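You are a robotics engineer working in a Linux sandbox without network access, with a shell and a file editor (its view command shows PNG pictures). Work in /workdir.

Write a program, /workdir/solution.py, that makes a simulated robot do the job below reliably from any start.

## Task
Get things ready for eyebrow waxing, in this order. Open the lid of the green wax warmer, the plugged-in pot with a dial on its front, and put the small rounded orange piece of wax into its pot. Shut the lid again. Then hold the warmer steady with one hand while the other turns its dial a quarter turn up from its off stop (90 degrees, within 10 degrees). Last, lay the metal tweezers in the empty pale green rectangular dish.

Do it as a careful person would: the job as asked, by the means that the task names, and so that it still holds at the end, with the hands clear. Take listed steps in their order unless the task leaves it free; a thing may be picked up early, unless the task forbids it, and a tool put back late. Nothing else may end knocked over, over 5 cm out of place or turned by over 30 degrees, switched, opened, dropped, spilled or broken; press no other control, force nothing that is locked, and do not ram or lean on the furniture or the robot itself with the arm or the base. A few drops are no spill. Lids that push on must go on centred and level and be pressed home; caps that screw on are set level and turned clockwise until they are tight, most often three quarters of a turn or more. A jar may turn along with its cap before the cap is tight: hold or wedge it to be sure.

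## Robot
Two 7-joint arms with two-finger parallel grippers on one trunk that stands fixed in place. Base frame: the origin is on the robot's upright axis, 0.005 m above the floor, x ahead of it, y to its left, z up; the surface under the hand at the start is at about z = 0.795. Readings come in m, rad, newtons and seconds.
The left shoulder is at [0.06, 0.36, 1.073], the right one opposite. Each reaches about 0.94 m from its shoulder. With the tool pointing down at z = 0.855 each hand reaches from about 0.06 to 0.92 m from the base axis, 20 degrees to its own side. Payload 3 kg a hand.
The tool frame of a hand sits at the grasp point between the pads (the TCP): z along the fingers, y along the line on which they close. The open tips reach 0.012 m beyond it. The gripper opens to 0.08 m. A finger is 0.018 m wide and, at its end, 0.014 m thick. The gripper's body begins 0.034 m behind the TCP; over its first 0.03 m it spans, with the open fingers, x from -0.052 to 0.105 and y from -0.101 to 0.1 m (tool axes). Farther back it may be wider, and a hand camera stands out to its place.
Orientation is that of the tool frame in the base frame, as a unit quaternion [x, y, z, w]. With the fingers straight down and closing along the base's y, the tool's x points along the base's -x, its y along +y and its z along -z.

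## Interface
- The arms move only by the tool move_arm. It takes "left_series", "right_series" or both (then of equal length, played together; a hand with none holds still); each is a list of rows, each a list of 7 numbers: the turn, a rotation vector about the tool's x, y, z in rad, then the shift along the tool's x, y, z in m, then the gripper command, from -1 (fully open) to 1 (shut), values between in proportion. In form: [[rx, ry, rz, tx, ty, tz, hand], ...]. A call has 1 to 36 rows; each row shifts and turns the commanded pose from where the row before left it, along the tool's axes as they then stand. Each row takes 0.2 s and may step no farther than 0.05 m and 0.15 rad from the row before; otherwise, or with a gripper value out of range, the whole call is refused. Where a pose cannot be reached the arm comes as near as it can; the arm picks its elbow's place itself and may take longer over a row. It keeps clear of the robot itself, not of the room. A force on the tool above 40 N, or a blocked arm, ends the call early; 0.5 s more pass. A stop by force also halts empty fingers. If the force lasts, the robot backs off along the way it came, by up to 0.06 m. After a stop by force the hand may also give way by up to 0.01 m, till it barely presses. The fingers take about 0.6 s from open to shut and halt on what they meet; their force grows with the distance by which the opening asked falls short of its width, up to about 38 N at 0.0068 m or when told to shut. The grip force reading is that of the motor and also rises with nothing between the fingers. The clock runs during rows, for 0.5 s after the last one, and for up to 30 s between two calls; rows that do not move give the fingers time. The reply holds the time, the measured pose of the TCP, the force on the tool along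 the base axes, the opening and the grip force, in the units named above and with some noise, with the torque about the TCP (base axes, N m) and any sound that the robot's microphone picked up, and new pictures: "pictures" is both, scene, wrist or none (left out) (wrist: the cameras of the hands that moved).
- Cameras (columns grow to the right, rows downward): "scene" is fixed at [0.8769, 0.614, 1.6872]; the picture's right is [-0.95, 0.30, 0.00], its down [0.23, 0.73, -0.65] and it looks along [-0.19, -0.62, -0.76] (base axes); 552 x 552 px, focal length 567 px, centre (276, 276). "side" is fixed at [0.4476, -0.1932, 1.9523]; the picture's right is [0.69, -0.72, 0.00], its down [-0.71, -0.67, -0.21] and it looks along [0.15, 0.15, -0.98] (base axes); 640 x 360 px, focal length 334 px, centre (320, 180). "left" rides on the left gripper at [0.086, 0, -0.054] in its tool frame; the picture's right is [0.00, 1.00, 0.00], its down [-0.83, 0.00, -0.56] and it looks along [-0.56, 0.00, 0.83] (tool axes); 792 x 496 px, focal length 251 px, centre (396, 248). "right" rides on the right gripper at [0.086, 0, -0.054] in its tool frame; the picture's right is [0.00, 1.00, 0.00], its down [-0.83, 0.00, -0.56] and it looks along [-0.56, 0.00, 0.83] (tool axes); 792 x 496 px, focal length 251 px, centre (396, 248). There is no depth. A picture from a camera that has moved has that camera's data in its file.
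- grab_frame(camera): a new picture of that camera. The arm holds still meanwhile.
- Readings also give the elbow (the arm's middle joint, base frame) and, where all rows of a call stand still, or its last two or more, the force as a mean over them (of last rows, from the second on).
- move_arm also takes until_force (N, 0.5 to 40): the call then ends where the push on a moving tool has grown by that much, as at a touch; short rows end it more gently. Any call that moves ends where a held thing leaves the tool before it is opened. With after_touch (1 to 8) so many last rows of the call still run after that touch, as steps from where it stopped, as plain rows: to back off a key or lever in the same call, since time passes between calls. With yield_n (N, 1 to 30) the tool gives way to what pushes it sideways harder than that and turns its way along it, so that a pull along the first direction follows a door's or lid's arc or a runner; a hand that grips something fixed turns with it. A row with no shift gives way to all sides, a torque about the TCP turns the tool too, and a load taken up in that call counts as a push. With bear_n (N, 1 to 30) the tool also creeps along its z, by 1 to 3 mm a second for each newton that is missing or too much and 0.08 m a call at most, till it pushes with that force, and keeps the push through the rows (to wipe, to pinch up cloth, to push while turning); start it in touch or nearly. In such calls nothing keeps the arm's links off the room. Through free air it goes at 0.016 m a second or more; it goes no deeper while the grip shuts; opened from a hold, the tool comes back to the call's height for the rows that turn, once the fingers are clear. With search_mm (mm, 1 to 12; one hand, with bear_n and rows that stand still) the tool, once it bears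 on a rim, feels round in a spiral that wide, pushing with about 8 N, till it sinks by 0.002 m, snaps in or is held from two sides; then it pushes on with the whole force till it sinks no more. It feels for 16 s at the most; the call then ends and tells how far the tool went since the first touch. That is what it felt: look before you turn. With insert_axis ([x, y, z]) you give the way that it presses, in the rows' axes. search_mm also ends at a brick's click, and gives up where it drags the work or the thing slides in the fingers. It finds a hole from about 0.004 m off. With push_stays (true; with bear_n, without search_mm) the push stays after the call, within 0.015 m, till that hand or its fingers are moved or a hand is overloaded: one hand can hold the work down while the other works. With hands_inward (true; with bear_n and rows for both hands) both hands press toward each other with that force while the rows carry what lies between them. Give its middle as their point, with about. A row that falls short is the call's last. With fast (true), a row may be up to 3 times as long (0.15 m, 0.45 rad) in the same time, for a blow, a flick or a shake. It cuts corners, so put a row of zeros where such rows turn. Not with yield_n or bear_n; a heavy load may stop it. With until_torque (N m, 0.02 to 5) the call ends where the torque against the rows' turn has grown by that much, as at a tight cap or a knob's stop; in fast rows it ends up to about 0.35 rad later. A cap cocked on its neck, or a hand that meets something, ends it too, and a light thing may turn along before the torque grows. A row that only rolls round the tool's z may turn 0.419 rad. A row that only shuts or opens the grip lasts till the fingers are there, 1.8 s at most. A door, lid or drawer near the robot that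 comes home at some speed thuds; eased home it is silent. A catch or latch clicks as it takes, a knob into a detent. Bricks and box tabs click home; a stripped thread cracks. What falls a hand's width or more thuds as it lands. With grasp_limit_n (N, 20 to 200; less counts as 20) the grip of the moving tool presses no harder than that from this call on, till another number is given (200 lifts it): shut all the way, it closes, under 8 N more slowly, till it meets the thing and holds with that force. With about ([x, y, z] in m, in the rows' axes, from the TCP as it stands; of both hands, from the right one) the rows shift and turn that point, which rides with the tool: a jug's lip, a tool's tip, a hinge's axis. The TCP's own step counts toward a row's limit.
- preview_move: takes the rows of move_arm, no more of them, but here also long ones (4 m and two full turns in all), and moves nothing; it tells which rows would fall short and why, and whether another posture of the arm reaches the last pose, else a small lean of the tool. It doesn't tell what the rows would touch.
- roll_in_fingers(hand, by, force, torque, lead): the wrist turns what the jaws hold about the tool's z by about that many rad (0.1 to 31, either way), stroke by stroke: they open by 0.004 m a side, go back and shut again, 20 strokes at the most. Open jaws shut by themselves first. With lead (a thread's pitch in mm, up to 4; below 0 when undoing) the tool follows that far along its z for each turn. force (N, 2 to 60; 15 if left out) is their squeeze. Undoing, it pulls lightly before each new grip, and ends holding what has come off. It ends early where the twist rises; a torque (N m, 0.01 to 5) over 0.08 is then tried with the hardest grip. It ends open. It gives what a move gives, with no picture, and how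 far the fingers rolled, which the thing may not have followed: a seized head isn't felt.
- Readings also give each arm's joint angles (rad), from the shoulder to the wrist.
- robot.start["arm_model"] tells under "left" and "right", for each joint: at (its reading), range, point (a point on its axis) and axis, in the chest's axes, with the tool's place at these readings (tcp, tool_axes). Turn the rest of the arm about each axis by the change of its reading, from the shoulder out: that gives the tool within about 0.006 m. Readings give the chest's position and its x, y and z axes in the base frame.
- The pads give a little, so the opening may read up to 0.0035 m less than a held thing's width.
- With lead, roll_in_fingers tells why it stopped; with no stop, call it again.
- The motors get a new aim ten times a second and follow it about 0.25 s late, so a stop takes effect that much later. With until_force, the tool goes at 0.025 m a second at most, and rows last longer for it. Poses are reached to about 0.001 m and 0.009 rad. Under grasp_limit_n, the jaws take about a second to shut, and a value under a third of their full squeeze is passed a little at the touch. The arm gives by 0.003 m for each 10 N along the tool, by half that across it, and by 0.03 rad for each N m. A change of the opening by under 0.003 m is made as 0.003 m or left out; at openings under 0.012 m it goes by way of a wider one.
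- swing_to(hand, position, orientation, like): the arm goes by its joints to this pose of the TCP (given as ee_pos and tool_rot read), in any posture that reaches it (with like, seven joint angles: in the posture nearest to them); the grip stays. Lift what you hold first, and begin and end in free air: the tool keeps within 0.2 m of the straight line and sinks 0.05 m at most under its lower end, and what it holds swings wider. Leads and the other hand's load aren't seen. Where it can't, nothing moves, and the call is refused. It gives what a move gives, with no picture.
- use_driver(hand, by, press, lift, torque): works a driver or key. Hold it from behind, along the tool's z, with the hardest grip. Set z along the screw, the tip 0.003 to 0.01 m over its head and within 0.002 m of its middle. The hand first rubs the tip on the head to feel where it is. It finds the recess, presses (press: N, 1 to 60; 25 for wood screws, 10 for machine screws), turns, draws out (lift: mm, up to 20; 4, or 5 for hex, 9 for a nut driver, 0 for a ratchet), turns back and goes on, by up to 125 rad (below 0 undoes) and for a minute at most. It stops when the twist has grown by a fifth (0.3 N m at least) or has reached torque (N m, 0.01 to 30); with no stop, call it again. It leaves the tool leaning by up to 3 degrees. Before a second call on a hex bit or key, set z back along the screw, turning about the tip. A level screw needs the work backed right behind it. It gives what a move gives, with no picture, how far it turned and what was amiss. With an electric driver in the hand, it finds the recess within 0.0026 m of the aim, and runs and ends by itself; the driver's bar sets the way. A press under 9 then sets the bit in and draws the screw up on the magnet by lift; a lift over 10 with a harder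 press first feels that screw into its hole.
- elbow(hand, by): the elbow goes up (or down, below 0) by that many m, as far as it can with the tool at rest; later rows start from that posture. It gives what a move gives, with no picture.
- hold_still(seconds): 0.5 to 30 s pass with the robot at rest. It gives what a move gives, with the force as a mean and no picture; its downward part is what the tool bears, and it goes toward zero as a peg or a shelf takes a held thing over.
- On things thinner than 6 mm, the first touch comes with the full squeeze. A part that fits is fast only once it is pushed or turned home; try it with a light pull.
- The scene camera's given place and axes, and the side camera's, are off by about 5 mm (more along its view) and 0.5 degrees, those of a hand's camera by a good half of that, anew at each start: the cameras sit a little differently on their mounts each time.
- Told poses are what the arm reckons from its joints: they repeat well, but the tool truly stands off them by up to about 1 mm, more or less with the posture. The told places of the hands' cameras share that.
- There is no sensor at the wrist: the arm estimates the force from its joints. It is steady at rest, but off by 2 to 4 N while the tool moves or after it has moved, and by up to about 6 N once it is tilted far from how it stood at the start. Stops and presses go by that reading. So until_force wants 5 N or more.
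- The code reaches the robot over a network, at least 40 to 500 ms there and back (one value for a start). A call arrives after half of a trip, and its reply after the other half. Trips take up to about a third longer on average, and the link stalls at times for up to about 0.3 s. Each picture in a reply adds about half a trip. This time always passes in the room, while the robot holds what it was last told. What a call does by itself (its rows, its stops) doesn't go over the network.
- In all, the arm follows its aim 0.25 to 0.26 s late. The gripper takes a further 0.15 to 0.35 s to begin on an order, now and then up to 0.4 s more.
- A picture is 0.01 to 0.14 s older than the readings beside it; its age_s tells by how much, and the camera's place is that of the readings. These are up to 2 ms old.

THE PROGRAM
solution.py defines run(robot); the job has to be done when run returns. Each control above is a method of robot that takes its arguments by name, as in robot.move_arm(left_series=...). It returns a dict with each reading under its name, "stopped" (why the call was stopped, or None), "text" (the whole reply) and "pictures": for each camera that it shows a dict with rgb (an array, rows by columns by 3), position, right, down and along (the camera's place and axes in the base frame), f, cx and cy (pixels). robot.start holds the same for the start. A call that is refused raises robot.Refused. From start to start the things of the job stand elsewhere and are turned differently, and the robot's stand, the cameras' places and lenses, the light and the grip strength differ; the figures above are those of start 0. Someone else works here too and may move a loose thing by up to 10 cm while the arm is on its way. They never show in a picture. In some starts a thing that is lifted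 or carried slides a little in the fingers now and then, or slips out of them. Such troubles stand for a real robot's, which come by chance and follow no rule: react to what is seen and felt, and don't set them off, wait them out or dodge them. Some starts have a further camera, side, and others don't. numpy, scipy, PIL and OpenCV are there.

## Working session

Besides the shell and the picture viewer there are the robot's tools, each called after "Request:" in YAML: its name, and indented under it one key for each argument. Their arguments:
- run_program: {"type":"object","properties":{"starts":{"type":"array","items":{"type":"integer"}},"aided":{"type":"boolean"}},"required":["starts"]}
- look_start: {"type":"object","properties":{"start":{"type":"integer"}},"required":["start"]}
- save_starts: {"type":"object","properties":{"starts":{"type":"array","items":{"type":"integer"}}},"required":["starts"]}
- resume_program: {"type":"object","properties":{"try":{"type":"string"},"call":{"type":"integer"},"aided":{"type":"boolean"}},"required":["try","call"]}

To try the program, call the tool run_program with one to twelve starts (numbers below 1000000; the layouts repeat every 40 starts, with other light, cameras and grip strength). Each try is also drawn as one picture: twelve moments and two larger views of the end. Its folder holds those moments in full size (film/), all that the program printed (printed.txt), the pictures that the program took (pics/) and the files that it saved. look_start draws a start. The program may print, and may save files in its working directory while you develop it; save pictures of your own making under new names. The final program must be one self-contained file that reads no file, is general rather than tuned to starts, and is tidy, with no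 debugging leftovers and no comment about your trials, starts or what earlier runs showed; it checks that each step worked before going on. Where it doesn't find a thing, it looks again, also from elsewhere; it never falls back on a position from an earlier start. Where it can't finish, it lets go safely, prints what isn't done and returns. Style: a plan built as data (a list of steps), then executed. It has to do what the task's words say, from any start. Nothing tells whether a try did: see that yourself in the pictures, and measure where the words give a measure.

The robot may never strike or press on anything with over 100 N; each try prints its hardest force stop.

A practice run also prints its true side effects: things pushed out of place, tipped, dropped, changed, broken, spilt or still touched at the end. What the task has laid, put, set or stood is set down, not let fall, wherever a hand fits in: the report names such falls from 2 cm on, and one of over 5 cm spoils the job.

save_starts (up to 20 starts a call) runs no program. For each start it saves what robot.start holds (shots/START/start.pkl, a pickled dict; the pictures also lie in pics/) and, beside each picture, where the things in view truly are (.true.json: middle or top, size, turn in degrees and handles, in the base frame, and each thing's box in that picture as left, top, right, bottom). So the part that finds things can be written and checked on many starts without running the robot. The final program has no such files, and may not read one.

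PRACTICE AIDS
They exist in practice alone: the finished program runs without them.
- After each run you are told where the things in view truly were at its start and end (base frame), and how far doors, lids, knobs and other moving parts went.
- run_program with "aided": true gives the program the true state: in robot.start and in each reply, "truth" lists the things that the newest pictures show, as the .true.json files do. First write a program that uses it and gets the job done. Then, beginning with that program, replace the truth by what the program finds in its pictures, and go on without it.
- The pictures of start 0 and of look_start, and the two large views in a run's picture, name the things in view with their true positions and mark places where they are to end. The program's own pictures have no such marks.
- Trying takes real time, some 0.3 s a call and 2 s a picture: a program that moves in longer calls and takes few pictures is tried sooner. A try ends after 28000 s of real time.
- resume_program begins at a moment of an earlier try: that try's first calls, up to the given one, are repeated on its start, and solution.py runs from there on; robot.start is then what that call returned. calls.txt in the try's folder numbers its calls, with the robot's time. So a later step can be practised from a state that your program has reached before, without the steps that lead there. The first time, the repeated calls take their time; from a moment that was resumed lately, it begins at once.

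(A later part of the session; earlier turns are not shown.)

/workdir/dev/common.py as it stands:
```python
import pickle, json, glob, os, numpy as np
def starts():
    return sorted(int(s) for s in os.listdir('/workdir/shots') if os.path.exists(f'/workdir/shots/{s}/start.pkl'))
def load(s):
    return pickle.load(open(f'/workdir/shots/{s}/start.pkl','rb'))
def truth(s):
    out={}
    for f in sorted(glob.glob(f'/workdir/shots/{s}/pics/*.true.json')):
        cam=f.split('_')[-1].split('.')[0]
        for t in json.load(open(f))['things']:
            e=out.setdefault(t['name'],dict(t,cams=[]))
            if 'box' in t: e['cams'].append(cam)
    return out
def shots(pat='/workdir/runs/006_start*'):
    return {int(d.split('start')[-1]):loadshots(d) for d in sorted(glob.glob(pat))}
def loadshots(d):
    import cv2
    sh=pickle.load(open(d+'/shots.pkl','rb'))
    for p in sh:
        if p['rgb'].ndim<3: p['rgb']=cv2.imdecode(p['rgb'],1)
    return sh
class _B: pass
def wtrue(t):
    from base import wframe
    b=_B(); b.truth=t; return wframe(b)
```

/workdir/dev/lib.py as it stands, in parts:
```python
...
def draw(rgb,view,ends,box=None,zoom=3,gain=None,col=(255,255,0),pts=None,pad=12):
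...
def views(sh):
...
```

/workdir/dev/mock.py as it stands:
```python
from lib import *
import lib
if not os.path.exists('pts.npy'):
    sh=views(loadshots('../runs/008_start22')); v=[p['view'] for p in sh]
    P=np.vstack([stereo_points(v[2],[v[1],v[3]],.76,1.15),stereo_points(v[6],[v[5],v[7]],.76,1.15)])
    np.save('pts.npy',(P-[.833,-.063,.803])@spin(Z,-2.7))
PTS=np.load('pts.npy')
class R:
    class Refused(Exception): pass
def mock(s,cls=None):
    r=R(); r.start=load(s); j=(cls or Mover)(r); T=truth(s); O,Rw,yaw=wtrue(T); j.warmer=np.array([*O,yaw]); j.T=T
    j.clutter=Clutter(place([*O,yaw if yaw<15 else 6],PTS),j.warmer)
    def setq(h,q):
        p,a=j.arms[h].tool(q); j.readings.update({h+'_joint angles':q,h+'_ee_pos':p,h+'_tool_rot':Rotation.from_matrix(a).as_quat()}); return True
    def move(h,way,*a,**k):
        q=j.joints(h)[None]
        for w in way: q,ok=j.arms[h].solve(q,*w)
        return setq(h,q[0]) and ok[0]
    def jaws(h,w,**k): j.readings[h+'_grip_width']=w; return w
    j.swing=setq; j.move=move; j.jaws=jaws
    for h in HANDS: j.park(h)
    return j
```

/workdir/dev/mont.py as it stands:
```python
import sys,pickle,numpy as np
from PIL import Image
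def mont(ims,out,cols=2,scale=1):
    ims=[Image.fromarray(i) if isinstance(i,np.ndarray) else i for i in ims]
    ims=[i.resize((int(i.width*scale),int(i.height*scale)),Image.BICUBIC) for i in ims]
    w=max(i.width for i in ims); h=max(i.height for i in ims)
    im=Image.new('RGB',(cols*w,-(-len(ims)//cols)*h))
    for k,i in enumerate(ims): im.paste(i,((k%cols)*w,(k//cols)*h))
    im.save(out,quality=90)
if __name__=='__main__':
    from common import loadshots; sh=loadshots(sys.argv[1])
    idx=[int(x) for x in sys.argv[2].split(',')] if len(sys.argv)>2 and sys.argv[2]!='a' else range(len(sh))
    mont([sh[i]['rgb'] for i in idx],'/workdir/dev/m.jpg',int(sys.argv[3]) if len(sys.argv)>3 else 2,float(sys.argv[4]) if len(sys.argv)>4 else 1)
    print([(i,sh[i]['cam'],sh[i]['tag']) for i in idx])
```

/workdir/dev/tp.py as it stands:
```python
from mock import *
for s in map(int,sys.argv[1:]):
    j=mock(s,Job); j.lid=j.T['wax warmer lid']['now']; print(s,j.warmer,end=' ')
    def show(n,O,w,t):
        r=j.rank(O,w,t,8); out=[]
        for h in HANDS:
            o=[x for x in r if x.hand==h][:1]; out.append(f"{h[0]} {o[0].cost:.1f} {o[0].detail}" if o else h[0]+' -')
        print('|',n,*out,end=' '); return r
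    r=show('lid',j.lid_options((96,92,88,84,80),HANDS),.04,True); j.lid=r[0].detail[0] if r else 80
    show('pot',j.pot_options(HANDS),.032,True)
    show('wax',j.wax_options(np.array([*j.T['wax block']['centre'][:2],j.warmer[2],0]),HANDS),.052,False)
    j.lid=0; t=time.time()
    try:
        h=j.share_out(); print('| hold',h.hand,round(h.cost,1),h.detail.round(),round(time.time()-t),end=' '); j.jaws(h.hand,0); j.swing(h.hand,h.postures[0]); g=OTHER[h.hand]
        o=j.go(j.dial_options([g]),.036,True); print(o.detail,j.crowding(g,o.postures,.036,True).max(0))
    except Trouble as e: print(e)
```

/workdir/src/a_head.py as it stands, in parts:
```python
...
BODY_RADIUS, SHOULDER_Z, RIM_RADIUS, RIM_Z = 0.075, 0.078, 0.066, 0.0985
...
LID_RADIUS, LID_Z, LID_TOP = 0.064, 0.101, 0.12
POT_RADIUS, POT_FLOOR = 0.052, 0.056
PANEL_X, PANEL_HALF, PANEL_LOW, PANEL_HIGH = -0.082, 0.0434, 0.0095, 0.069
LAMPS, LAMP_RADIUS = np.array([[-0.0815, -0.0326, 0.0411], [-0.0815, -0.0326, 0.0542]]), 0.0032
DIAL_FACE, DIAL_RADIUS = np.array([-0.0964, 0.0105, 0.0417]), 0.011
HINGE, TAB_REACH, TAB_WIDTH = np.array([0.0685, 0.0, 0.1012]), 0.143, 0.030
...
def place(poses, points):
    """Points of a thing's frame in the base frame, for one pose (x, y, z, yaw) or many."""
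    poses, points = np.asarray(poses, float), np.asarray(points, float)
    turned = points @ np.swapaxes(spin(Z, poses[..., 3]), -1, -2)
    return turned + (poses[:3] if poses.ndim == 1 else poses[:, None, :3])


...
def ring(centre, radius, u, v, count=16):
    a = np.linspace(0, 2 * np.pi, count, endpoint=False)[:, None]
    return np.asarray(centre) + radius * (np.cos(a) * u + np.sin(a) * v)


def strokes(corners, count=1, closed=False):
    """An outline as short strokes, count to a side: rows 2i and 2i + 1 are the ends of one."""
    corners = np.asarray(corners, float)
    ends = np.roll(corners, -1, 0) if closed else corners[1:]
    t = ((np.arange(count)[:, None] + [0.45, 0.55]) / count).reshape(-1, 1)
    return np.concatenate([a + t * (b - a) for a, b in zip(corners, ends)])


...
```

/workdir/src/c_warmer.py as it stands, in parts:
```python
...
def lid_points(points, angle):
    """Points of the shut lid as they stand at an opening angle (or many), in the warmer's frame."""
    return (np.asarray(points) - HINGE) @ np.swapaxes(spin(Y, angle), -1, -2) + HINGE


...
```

```bash
cd /workdir && tail -n +18 runs/010_start12/log.txt | grep -v "travel/" | sed 's/ q \[.*//; s/ [lr] \[[^]]*\]//; s/  */ /g; s/array//' | cut -c1-170 | grep -v "rank.*\(park\|face_warmer\|search\)"
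```

```text
16 21.1 open_lid/face_warmer/jaws [-288.1 270.5 458.8] F [0.8 0.7 1.7] w 0.0799
18 pic 6 left open_lid/face_warmer/see_warmer TRUE W [0.806 0.019 0.793 3.789] lid -0.0 dial 0.0
 find_warmer (([0.806, 0.02 , 0.794, 4.307]), 0.6563522815704346) 0.1s
 lid_angle 1.0 0.0s
19 26.1 open_lid/swing_lid/jaws [-128.5 -2.6 198.5] F [ 1.6 -0.1 1.2] w 0.048
 rank open_lid/swing_lid/go 30 100 left cost 0.51 (96, 42, 74) crowd [0. 0.16 0. 0. ]
21 pic 7 left open_lid/swing_lid/see_warmer TRUE W [0.806 0.019 0.793 3.789] lid -0.0 dial 0.0
 find_warmer (([0.806, 0.019, 0.794, 4.16 ]), 0.6090817451477051) 0.1s
 rank open_lid/swing_lid/go 30 119 left cost 0.27 (96, 42, 74) crowd [0. 0.16 0. 0. ]
23 33.2 open_lid/swing_lid/move [-79.9 0.6 109.3] F [0.2 0.5 3. ] w 0.048
24 34.7 open_lid/swing_lid/jaws [-80. 0.5 109.6] F [0.1 0.8 2.8] w 0.0295
25 39.8 open_lid/swing_lid/move [ 46.6 -0.2 247. ] F [-2.2 -1.7 6.5] w 0.0298
26 42.2 open_lid/swing_lid/move [ 75.3 -0.1 245.9] F [ 1.3 -1.4 10.8] w 0.0298
27 44.0 open_lid/swing_lid/jaws [ 75.3 -0.2 246. ] F [ 0.8 -1.3 -1. ] w 0.0437
28 45.5 open_lid/swing_lid/move [ 36.3 0.4 243.5] F [ 0.6 -0.2 -0.2] w 0.0437
29 47.0 open_lid/face_warmer/jaws [ 36.4 -0. 243.2] F [0.4 0. 0. ] w 0.0797
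31 pic 8 left open_lid/face_warmer/see_warmer TRUE W [0.806 0.019 0.793 3.789] lid 95.6 dial 0.0
 find_warmer (([0.807, 0.02 , 0.794, 4.487]), 0.6343321204185486) 0.1s
 lid_angle 99.0 0.0s
35 pic 9 left load_wax/search TRUE W [0.806 0.019 0.793 3.789] lid 95.6 dial 0.0
37 pic 10 right load_wax/search TRUE W [0.806 0.019 0.793 3.789] lid 95.6 dial 0.0
 find_shape wax (([0.403, 0.176, 0.794, 0. ]), 0.9783484935760498) 0.1s
 rank load_wax/prefer 96 423 left cost 0.53 (12, 14, 0.078) crowd [0. 0. 0. 0.]
39 66.4 load_wax/jaws [-369.6 229.9 360.1] F [-1.1 1.8 3.4] w 0.0797
 rank load_wax/approach/go 60 278 left cost 0.48 (0, 0) crowd [0. 0. 0. 0. 0.]
41 pic 11 left load_wax/approach TRUE W [0.806 0.019 0.793 3.789] lid 95.6 dial 0.0
 find_shape wax (([0.403, 0.176, 0.794, 0. ]), 0.9718418717384338) 0.0s
 rank load_wax/approach/go 60 283 left cost 0.24 (0, 0) crowd [0. 0. 0. 0. 0.]
43 72.2 load_wax/jaws [-390.9 187.9 127.2] F [2.7 0.8 3.3] w 0.0516
44 74.3 load_wax/move [-390.7 187.7 46.5] F [ 0.4 -0.6 4.5] w 0.0516
45 76.3 load_wax/move [-389.8 188.1 16.8] F [ 0.5 -0.4 2.9] w 0.0516
46 78.3 load_wax/jaws [-389.8 188.1 17. ] F [ 0.5 -0.5 3. ] w 0.03
47 80.4 load_wax/move [-390.7 187.7 127.7] F [0.6 0. 1.3] w 0.03
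 rank load_wax/go 48 283 left cost 0.53 (12, 14, 0.078) crowd [0. 0. 0. 0.]
50 pic 12 left load_wax/see_warmer TRUE W [0.806 0.019 0.793 3.789] lid 95.6 dial 0.0
 find_warmer (([0.807, 0.019, 0.794, 4.088]), 0.5582357048988342) 0.1s
 rank load_wax/go 48 283 left cost 0.21 (12, 14, 0.078) crowd [0. 0. 0. 0.]
52 88.9 load_wax/move [ -7.6 0.6 127.6] F [-0.3 0.6 1.2] w 0.03
53 91.8 load_wax/move [-2.7 -0.1 78. ] F [ 1. -0.2 1.7] w 0.03
54 93.6 load_wax/jaws [-2.8 -0.1 78.1] F [ 1.1 -1.2 1.8] w 0.0379
55 96.5 load_wax/move [-39.8 -0.5 199.9] F [0.2 0.9 2.5] w 0.0379
56 97.9 load_wax/jaws [-39.3 0. 199.7] F [-0.2 0.8 2.3] w 0.0799
57 pic 13 left load_wax TRUE W [0.806 0.019 0.793 3.789] lid 95.6 dial 0.0
 find_shape wax (([0.802, 0.019, 0.85 , 0. ]), 0.8962696194648743) 0.0s
 rank shut_lid/prefer 12 94 left cost 0.58 (-1.5, 52, 74) crowd [0. 0.18 0. 0. ]
58 99.7 shut_lid/face_warmer/jaws [-39.3 0. 199.7] F [-0.1 0.8 2.3] w 0.0799
60 pic 14 left shut_lid/face_warmer/see_warmer TRUE W [0.806 0.019 0.793 3.789] lid 95.6 dial 0.0
 find_warmer (([0.807, 0.019, 0.794, 4.264]), 0.6360230445861816) 0.1s
 lid_angle 101.25 0.0s
61 104.0 shut_lid/swing_lid/jaws [-129.7 0.2 229.3] F [1. 0.3 2.4] w 0.048
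 rank shut_lid/swing_lid/go 6 75 left cost 0.56 (-1.5, 52, 74) crowd [0. 0.2 0. 0. ]
 rank shut_lid/swing_lid/go 6 78 left cost 0.23 (-1.5, 52, 74) crowd [0. 0.2 0. 0. ]
65 112.5 shut_lid/swing_lid/move [ 88.5 1.1 244.1] F [-0.3 -0.2 -0.3] w 0.048
66 114.5 shut_lid/swing_lid/jaws [ 88.3 0.3 244.1] F [ 0.1 0.2 -0.1] w 0.0298
67 119.8 shut_lid/swing_lid/move [-62. 0. 173.] F [ 0.6 -1.5 1. ] w 0.0 STOP row 23 (left hand): the held thing left the tool; the commanded 
68 124.1 shut_lid/swing_lid/move [-75.1 0.3 122.8] F [-0.2 -2.6 2.5] w 0.0 STOP row 17 (left hand): the force on the tool changed by as much as heard: thud
69 125.8 shut_lid/swing_lid/jaws [-74.9 0.1 122.8] F [-0.2 -2.9 1.2] w 0.0437
70 127.5 shut_lid/swing_lid/move [-111.6 -0.1 127.3] F [-1.2 -0.8 -0.1] w 0.0437
71 128.9 shut_lid/face_warmer/jaws [-111.4 0.1 127.4] F [-1.1 -0.7 -0.1] w 0.0797
73 pic 15 left shut_lid/face_warmer/see_warmer TRUE W [0.793 0.018 0.793 4.548] lid -0.0 dial 0.0
 find_warmer (([0.793, 0.018, 0.794, 4.903]), 0.6072222590446472) 0.1s
 lid_angle 0.5 0.0s
 rank turn_dial/share_out 1273 1326 left cost 0.43 [131.606 4.616 18.575 66.103] crowd [0. 0. 0. 0.]
 rank turn_dial/share_out 20 49 right cost 1.29 (45, -24, -5) crowd [0.19 0. 0.09 0. ]
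 rank turn_dial/share_out 1273 939 right cost 0.40 [135.178 -30.343 13.884 -15.845] crowd [0. 0. 0. 0.]
 rank turn_dial/share_out 20 72 left cost 1.19 (45, -24, -5) crowd [0. 0. 0.09 0. ]
76 142.3 turn_dial/steady/jaws [-374.7 466.2 380.1] F [0.6 1. 2.8] w 0.0
79 151.3 turn_dial/steady/move [ 47.6 62.7 102.1] F [1.4 1.4 3.6] w 0.0 STOP row 15 (left hand): the force on the tool changed by as much as 
80 153.8 turn_dial/steady [47.2 63. 94.8] F [2. 2.2 4.3] w 0.0
81 155.0 turn_dial/read_dial/jaws [-451.4 -430.1 379.6] F [ 0.4 -0.6 1. ] w 0.0799
 rank turn_dial/read_dial/go 20 48 right cost 1.84 (52, -24, -5) crowd [0.26 0.18 0. 0.47]
84 pic 16 right turn_dial/read_dial/see_warmer TRUE W [0.79 0.014 0.793 4.543] lid -0.0 dial 0.0
 find_warmer (([0.791, 0.014, 0.791, 4.904]), 0.584226131439209) 0.1s
 dial_angle 2.016858724496949 0.0s
85 162.1 turn_dial/jaws [-216.6 14.7 120.1] F [ 0.1 -1.3 -0.1] w 0.0358
 rank turn_dial/go 20 53 right cost 1.86 (52, -24, -5) crowd [0.23 0.33 0. 0.61]
87 166.1 turn_dial/move [-119.4 17.1 56.9] F [ 0.8 -0.8 0.2] w 0.0358
88 168.3 turn_dial/move [-99.4 10.8 43.2] F [0.1 1.1 0.3] w 0.0358
89 169.8 turn_dial/jaws [-99.5 10.5 43.5] F [ 0.1 -0.1 0.7] w 0.0228
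90 171.5 turn_dial/move [-99.8 11.1 43.6] F [-2.1 -1.7 4. ] w 0.0228
91 172.9 turn_dial/jaws [-99.2 10.7 42.3] F [0.6 0.7 0.3] w 0.036
92 174.7 turn_dial/move [-99.4 11.3 43.1] F [ 0.1 0.8 -0.8] w 0.036
93 176.2 turn_dial/jaws [-99.6 10.8 43. ] F [ 1.2 0.4 -1.6] w 0.0228
94 178.1 turn_dial/move [-100. 11.5 42.8] F [ 2.2 -0.5 3. ] w 0.0228
95 179.6 turn_dial/jaws [-99.5 11.4 42.4] F [ 0.5 0. -0.2] w 0.036
96 181.2 turn_dial/move [-99. 9.9 43.2] F [ 1. -1.2 -0.7] w 0.036
97 182.7 turn_dial/jaws [-99.2 9.8 43.2] F [ 1. -1.7 -1.2] w 0.023
98 184.4 turn_dial/move [-99.9 11.5 43. ] F [ 1.6 -0.4 2.1] w 0.023
99 185.8 turn_dial/jaws [-100.1 11.5 42. ] F [ 0.3 -1. -1.1] w 0.036
100 187.6 turn_dial/move [-98.9 10.7 43.2] F [ 1. 0.1 -1.5] w 0.036
101 189.1 turn_dial/jaws [-99.2 10.8 43.2] F [ 0.9 0. -1.4] w 0.023
102 190.9 turn_dial/move [-99.3 10.7 43.3] F [-0.1 0.2 1.3] w 0.023 heard: click
103 192.4 turn_dial/jaws [-99.6 10.4 42.2] F [ 0. 0.2 -0.2] w 0.036
104 194.1 turn_dial/move [-99.3 10.8 42.7] F [ 0.2 0.5 -1.5] w 0.036
105 195.3 turn_dial/jaws [-99.3 10.7 42.8] F [-0.1 -0.4 -0.9] w 0.023
106 197.2 turn_dial/move [-99.6 11.1 43. ] F [ 0.9 -0.6 -1.5] w 0.023
107 198.6 turn_dial/jaws [-99.7 11.2 43.1] F [ 1. -0.1 -1.4] w 0.036
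108 201.5 turn_dial/move [-220.6 9.8 117.2] F [-0.1 0.8 0.2] w 0.036
109 202.9 turn_dial/read_dial/jaws [-220.6 9.9 117.1] F [-0.1 0.9 0. ] w 0.0799
 rank turn_dial/read_dial/go 20 53 right cost 1.90 (52, -24, -5) crowd [0.24 0.33 0. 0.62]
111 pic 17 right turn_dial/read_dial/see_warmer TRUE W [0.79 0.013 0.793 3.789] lid -0.0 dial 90.1
 find_warmer (([0.791, 0.014, 0.793, 3.627]), 0.4498208463191986) 0.1s
 dial_angle 97.30489649885313 0.0s
112 206.4 turn_dial/jaws [-219.2 5.6 115.5] F [-1. 1.1 0.5] w 0.0365
 rank turn_dial/go 20 66 right cost 1.88 (52, -24, -5) crowd [0.22 0.23 0. 0.67]
114 210.2 turn_dial/move [-118.9 13.6 58.1] F [-0.3 0.1 0.2] w 0.0365
115 212.5 turn_dial/move [-99.3 10.7 41.5] F [-0.9 -1.1 -0.7] w 0.0365
116 214.0 turn_dial/jaws [-99.4 10.2 41.9] F [-0.9 -2.9 -0.4] w 0.023
117 216.5 turn_dial/move [-99.5 11.4 42.3] F [-0.1 -0.3 -3.1] w 0.0228
118 218.4 turn_dial/jaws [-100.2 10.9 42.8] F [ 1.3 -0.1 -0.7] w 0.036
119 221.1 turn_dial/move [-219.5 11.4 118.2] F [ 1.6 -0.1 -1.1] w 0.036
120 222.8 turn_dial/read_dial/jaws [-219.5 11.4 118. ] F [ 1.6 -0.2 -1.2] w 0.0797
 rank turn_dial/read_dial/go 20 66 right cost 1.91 (52, -24, -5) crowd [0.22 0.23 0. 0.68]
122 pic 18 right turn_dial/read_dial/see_warmer TRUE W [0.79 0.014 0.793 2.651] lid -0.0 dial 83.6
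 find_warmer (([0.791, 0.015, 0.791, 2.59 ]), 0.4269050657749176) 0.1s
 dial_angle 86.0117440181255 0.0s
123 226.5 turn_dial/move [ 47.3 66.7 146.7] F [0.6 1.2 2.3] w 0.0
129 pic 19 left lay_tweezers/search TRUE W [0.79 0.014 0.793 2.651] lid -0.0 dial 83.6
131 pic 20 right lay_tweezers/search TRUE W [0.79 0.014 0.793 2.651] lid -0.0 dial 83.6
 find_shape dish (([ 0.455, -0.049, 0.791, 164. ]), 0.7410605549812317) 1.3s
 find_shape tweezers (([ 0.49 , 0.09 , 0.791, 131.5 ]), 0.7768878936767578) 1.5s
 rank lay_tweezers/prefer 72 176 left cost 0.37 None crowd [0. 0. 0. 0. 0.]
133 248.7 lay_tweezers/jaws [-360.9 223.1 360. ] F [ 0.6 -1.7 2.3] w 0.0799
 rank lay_tweezers/approach/go 6 118 left cost 0.32 (180, 0) crowd [0. 0. 0. 0. 0.]
135 pic 21 left lay_tweezers/approach TRUE W [0.79 0.014 0.793 2.651] lid -0.0 dial 83.6
 find_shape tweezers (([ 0.49 , 0.091, 0.791, 131. ]), 0.8328845500946045) 0.4s
 rank lay_tweezers/approach/go 6 116 left cost 0.06 (180, 0) crowd [0. 0. 0. 0. 0.]
137 255.4 lay_tweezers/jaws [-297. 89.7 132.2] F [2.1 0.9 0.8] w 0.0365
138 257.5 lay_tweezers/move [-297.6 89.8 34.2] F [0.5 1.8 3.3] w 0.0365
139 260.2 lay_tweezers/move [-297.2 90.1 15. ] F [0.5 1.2 1.5] w 0.0365 STOP row 9 (left hand): the force on the tool changed by as much as w
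140 261.3 lay_tweezers/move [-297.1 90.3 16.3] F [0.5 1.2 1.4] w 0.0365
141 262.9 lay_tweezers/jaws [-297.2 90.3 16.2] F [0.6 1.2 1.5] w 0.013
142 265.0 lay_tweezers/move [-296.6 90.4 131.3] F [-0.4 0.2 0.7] w 0.013
 rank lay_tweezers/approach/go 6 134 left cost 0.30 (180, 0) crowd [0. 0. 0. 0. 0.]
144 pic 22 left lay_tweezers/approach TRUE W [0.79 0.014 0.793 2.651] lid -0.0 dial 83.6
 find_shape dish (([ 0.453, -0.048, 0.791, 164. ]), 0.6590386033058167) 0.5s
 rank lay_tweezers/approach/go 6 134 left cost 0.05 (180, 0) crowd [0. 0. 0. 0. 0.]
146 271.8 lay_tweezers/move [-341.3 -48.4 38.8] F [-0.7 0.8 2.3] w 0.013
147 274.4 lay_tweezers/move [-340.4 -47.7 20. ] F [0.5 0.5 1.3] w 0.013 STOP row 9 (left hand): the force on the tool changed by as much as w
148 275.5 lay_tweezers/move [-340.4 -47.7 20.8] F [0.6 0. 0.8] w 0.013
149 276.8 lay_tweezers/jaws [-341.4 -46.9 20.9] F [0.8 0.2 0.7] w 0.0278
150 279.6 lay_tweezers/move [-340. -48.9 136.5] F [0.1 0.6 1.2] w 0.0278
151 281.3 lay_tweezers/jaws [-340.1 -48.9 136.3] F [0.1 0.7 1.1] w 0.0799
152 pic 23 left lay_tweezers TRUE W [0.79 0.014 0.793 2.651] lid -0.0 dial 83.6
 find_shape dish (([ 0.452, -0.049, 0.791, 164. ]), 0.6349403858184814) 0.5s
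 find_shape tweezers (([ 0.454, -0.049, 0.795, 164.5 ]), 0.8163613080978394) 0.3s
```

View /workdir/runs/010_start12/film.png

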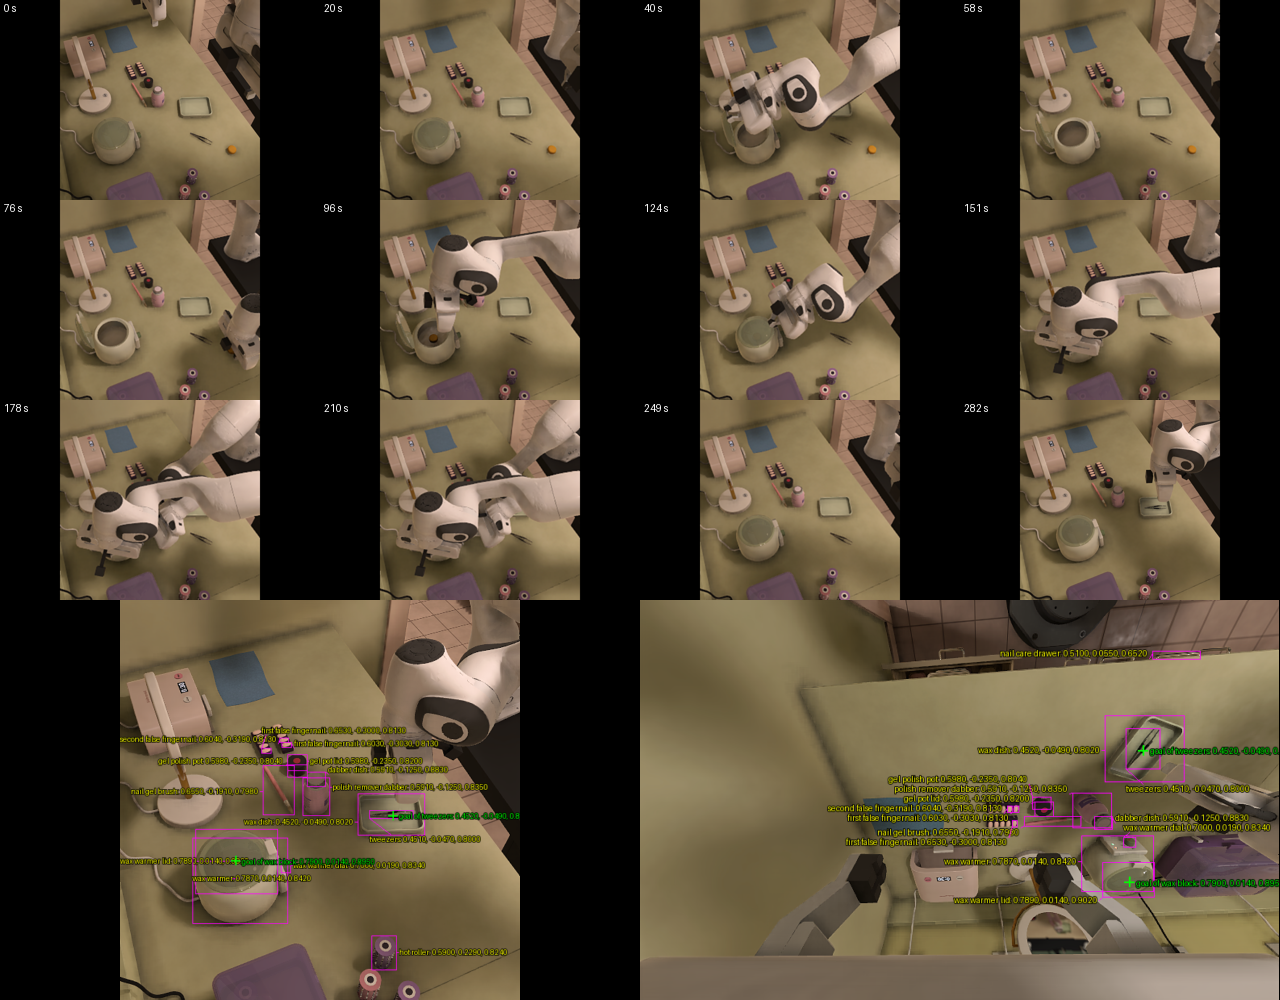

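```bash
cd /workdir
cd dev; cat > t.py <<'EOF'
from lib import *
ims=[]
for d,idx in(('010_start12',(8,14,12,13,16,17,18)),('010_start11',(-1,))):
  sh=views(loadshots('../runs/'+d))
  for i in idx:
    p=sh[i]; O,Rw,yaw=wtrue(p['truth']); pose=np.array([*O,yaw]); a=p['truth']['wax warmer lid']['now']; v=p['view']
    rim = strokes(ring([0, 0, LID_Z], LID_RADIUS, X, Y, 36), closed=True)
    tab = strokes([[x, y * TAB_WIDTH / 2, LID_Z] for x, y in ((-0.066, 1), (-0.079, 1), (-0.079, -1), (-0.066, -1))], 4)
    pts=np.vstack([LAMPS,DIAL_FACE,[[PANEL_X,y,z] for y in(-PANEL_HALF,PANEL_HALF) for z in (PANEL_LOW,PANEL_HIGH)]])
    if a>40: ims.append(draw(p['rgb'],v,place(pose,lid_points(np.vstack([rim,tab]),a)),zoom=480,pts=place(pose,ring([0,0,RIM_Z],POT_RADIUS,X,Y))))
    else: ims.append(draw(p['rgb'],v,[],zoom=400,pts=place(pose,pts)))
mont(ims,'m.jpg',4)
EOF
python t.py; grep -n "lid_angle\|TRUE" ../runs/010_start11/log.txt | tail -8 | cut -c1-150
```

```text
29:21 pic 7 right open_lid/swing_lid/see_warmer TRUE W [ 0.883 -0.051  0.793  0.756] lid 11.9 dial 0.0
43:32 pic 8 right open_lid/face_warmer/see_warmer TRUE W [ 0.884 -0.05   0.793  1.892] lid 91.5 dial 0.0
45:   lid_angle  94.25 0.0s
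51:36 pic 9 left load_wax/search TRUE W [ 0.884 -0.05   0.793  1.892] lid 91.5 dial 0.0
54:38 pic 10 right load_wax/search TRUE W [ 0.884 -0.05   0.793  1.892] lid 91.5 dial 0.0
62:42 pic 11 right load_wax/approach TRUE W [ 0.884 -0.05   0.793  1.892] lid 91.5 dial 0.0
74:51 pic 12 right load_wax/see_warmer TRUE W [ 0.884 -0.05   0.793  1.892] lid 91.5 dial 0.0
83:58 pic 13 right load_wax TRUE W [ 0.884 -0.05   0.793  1.892] lid 91.5 dial 0.0
```

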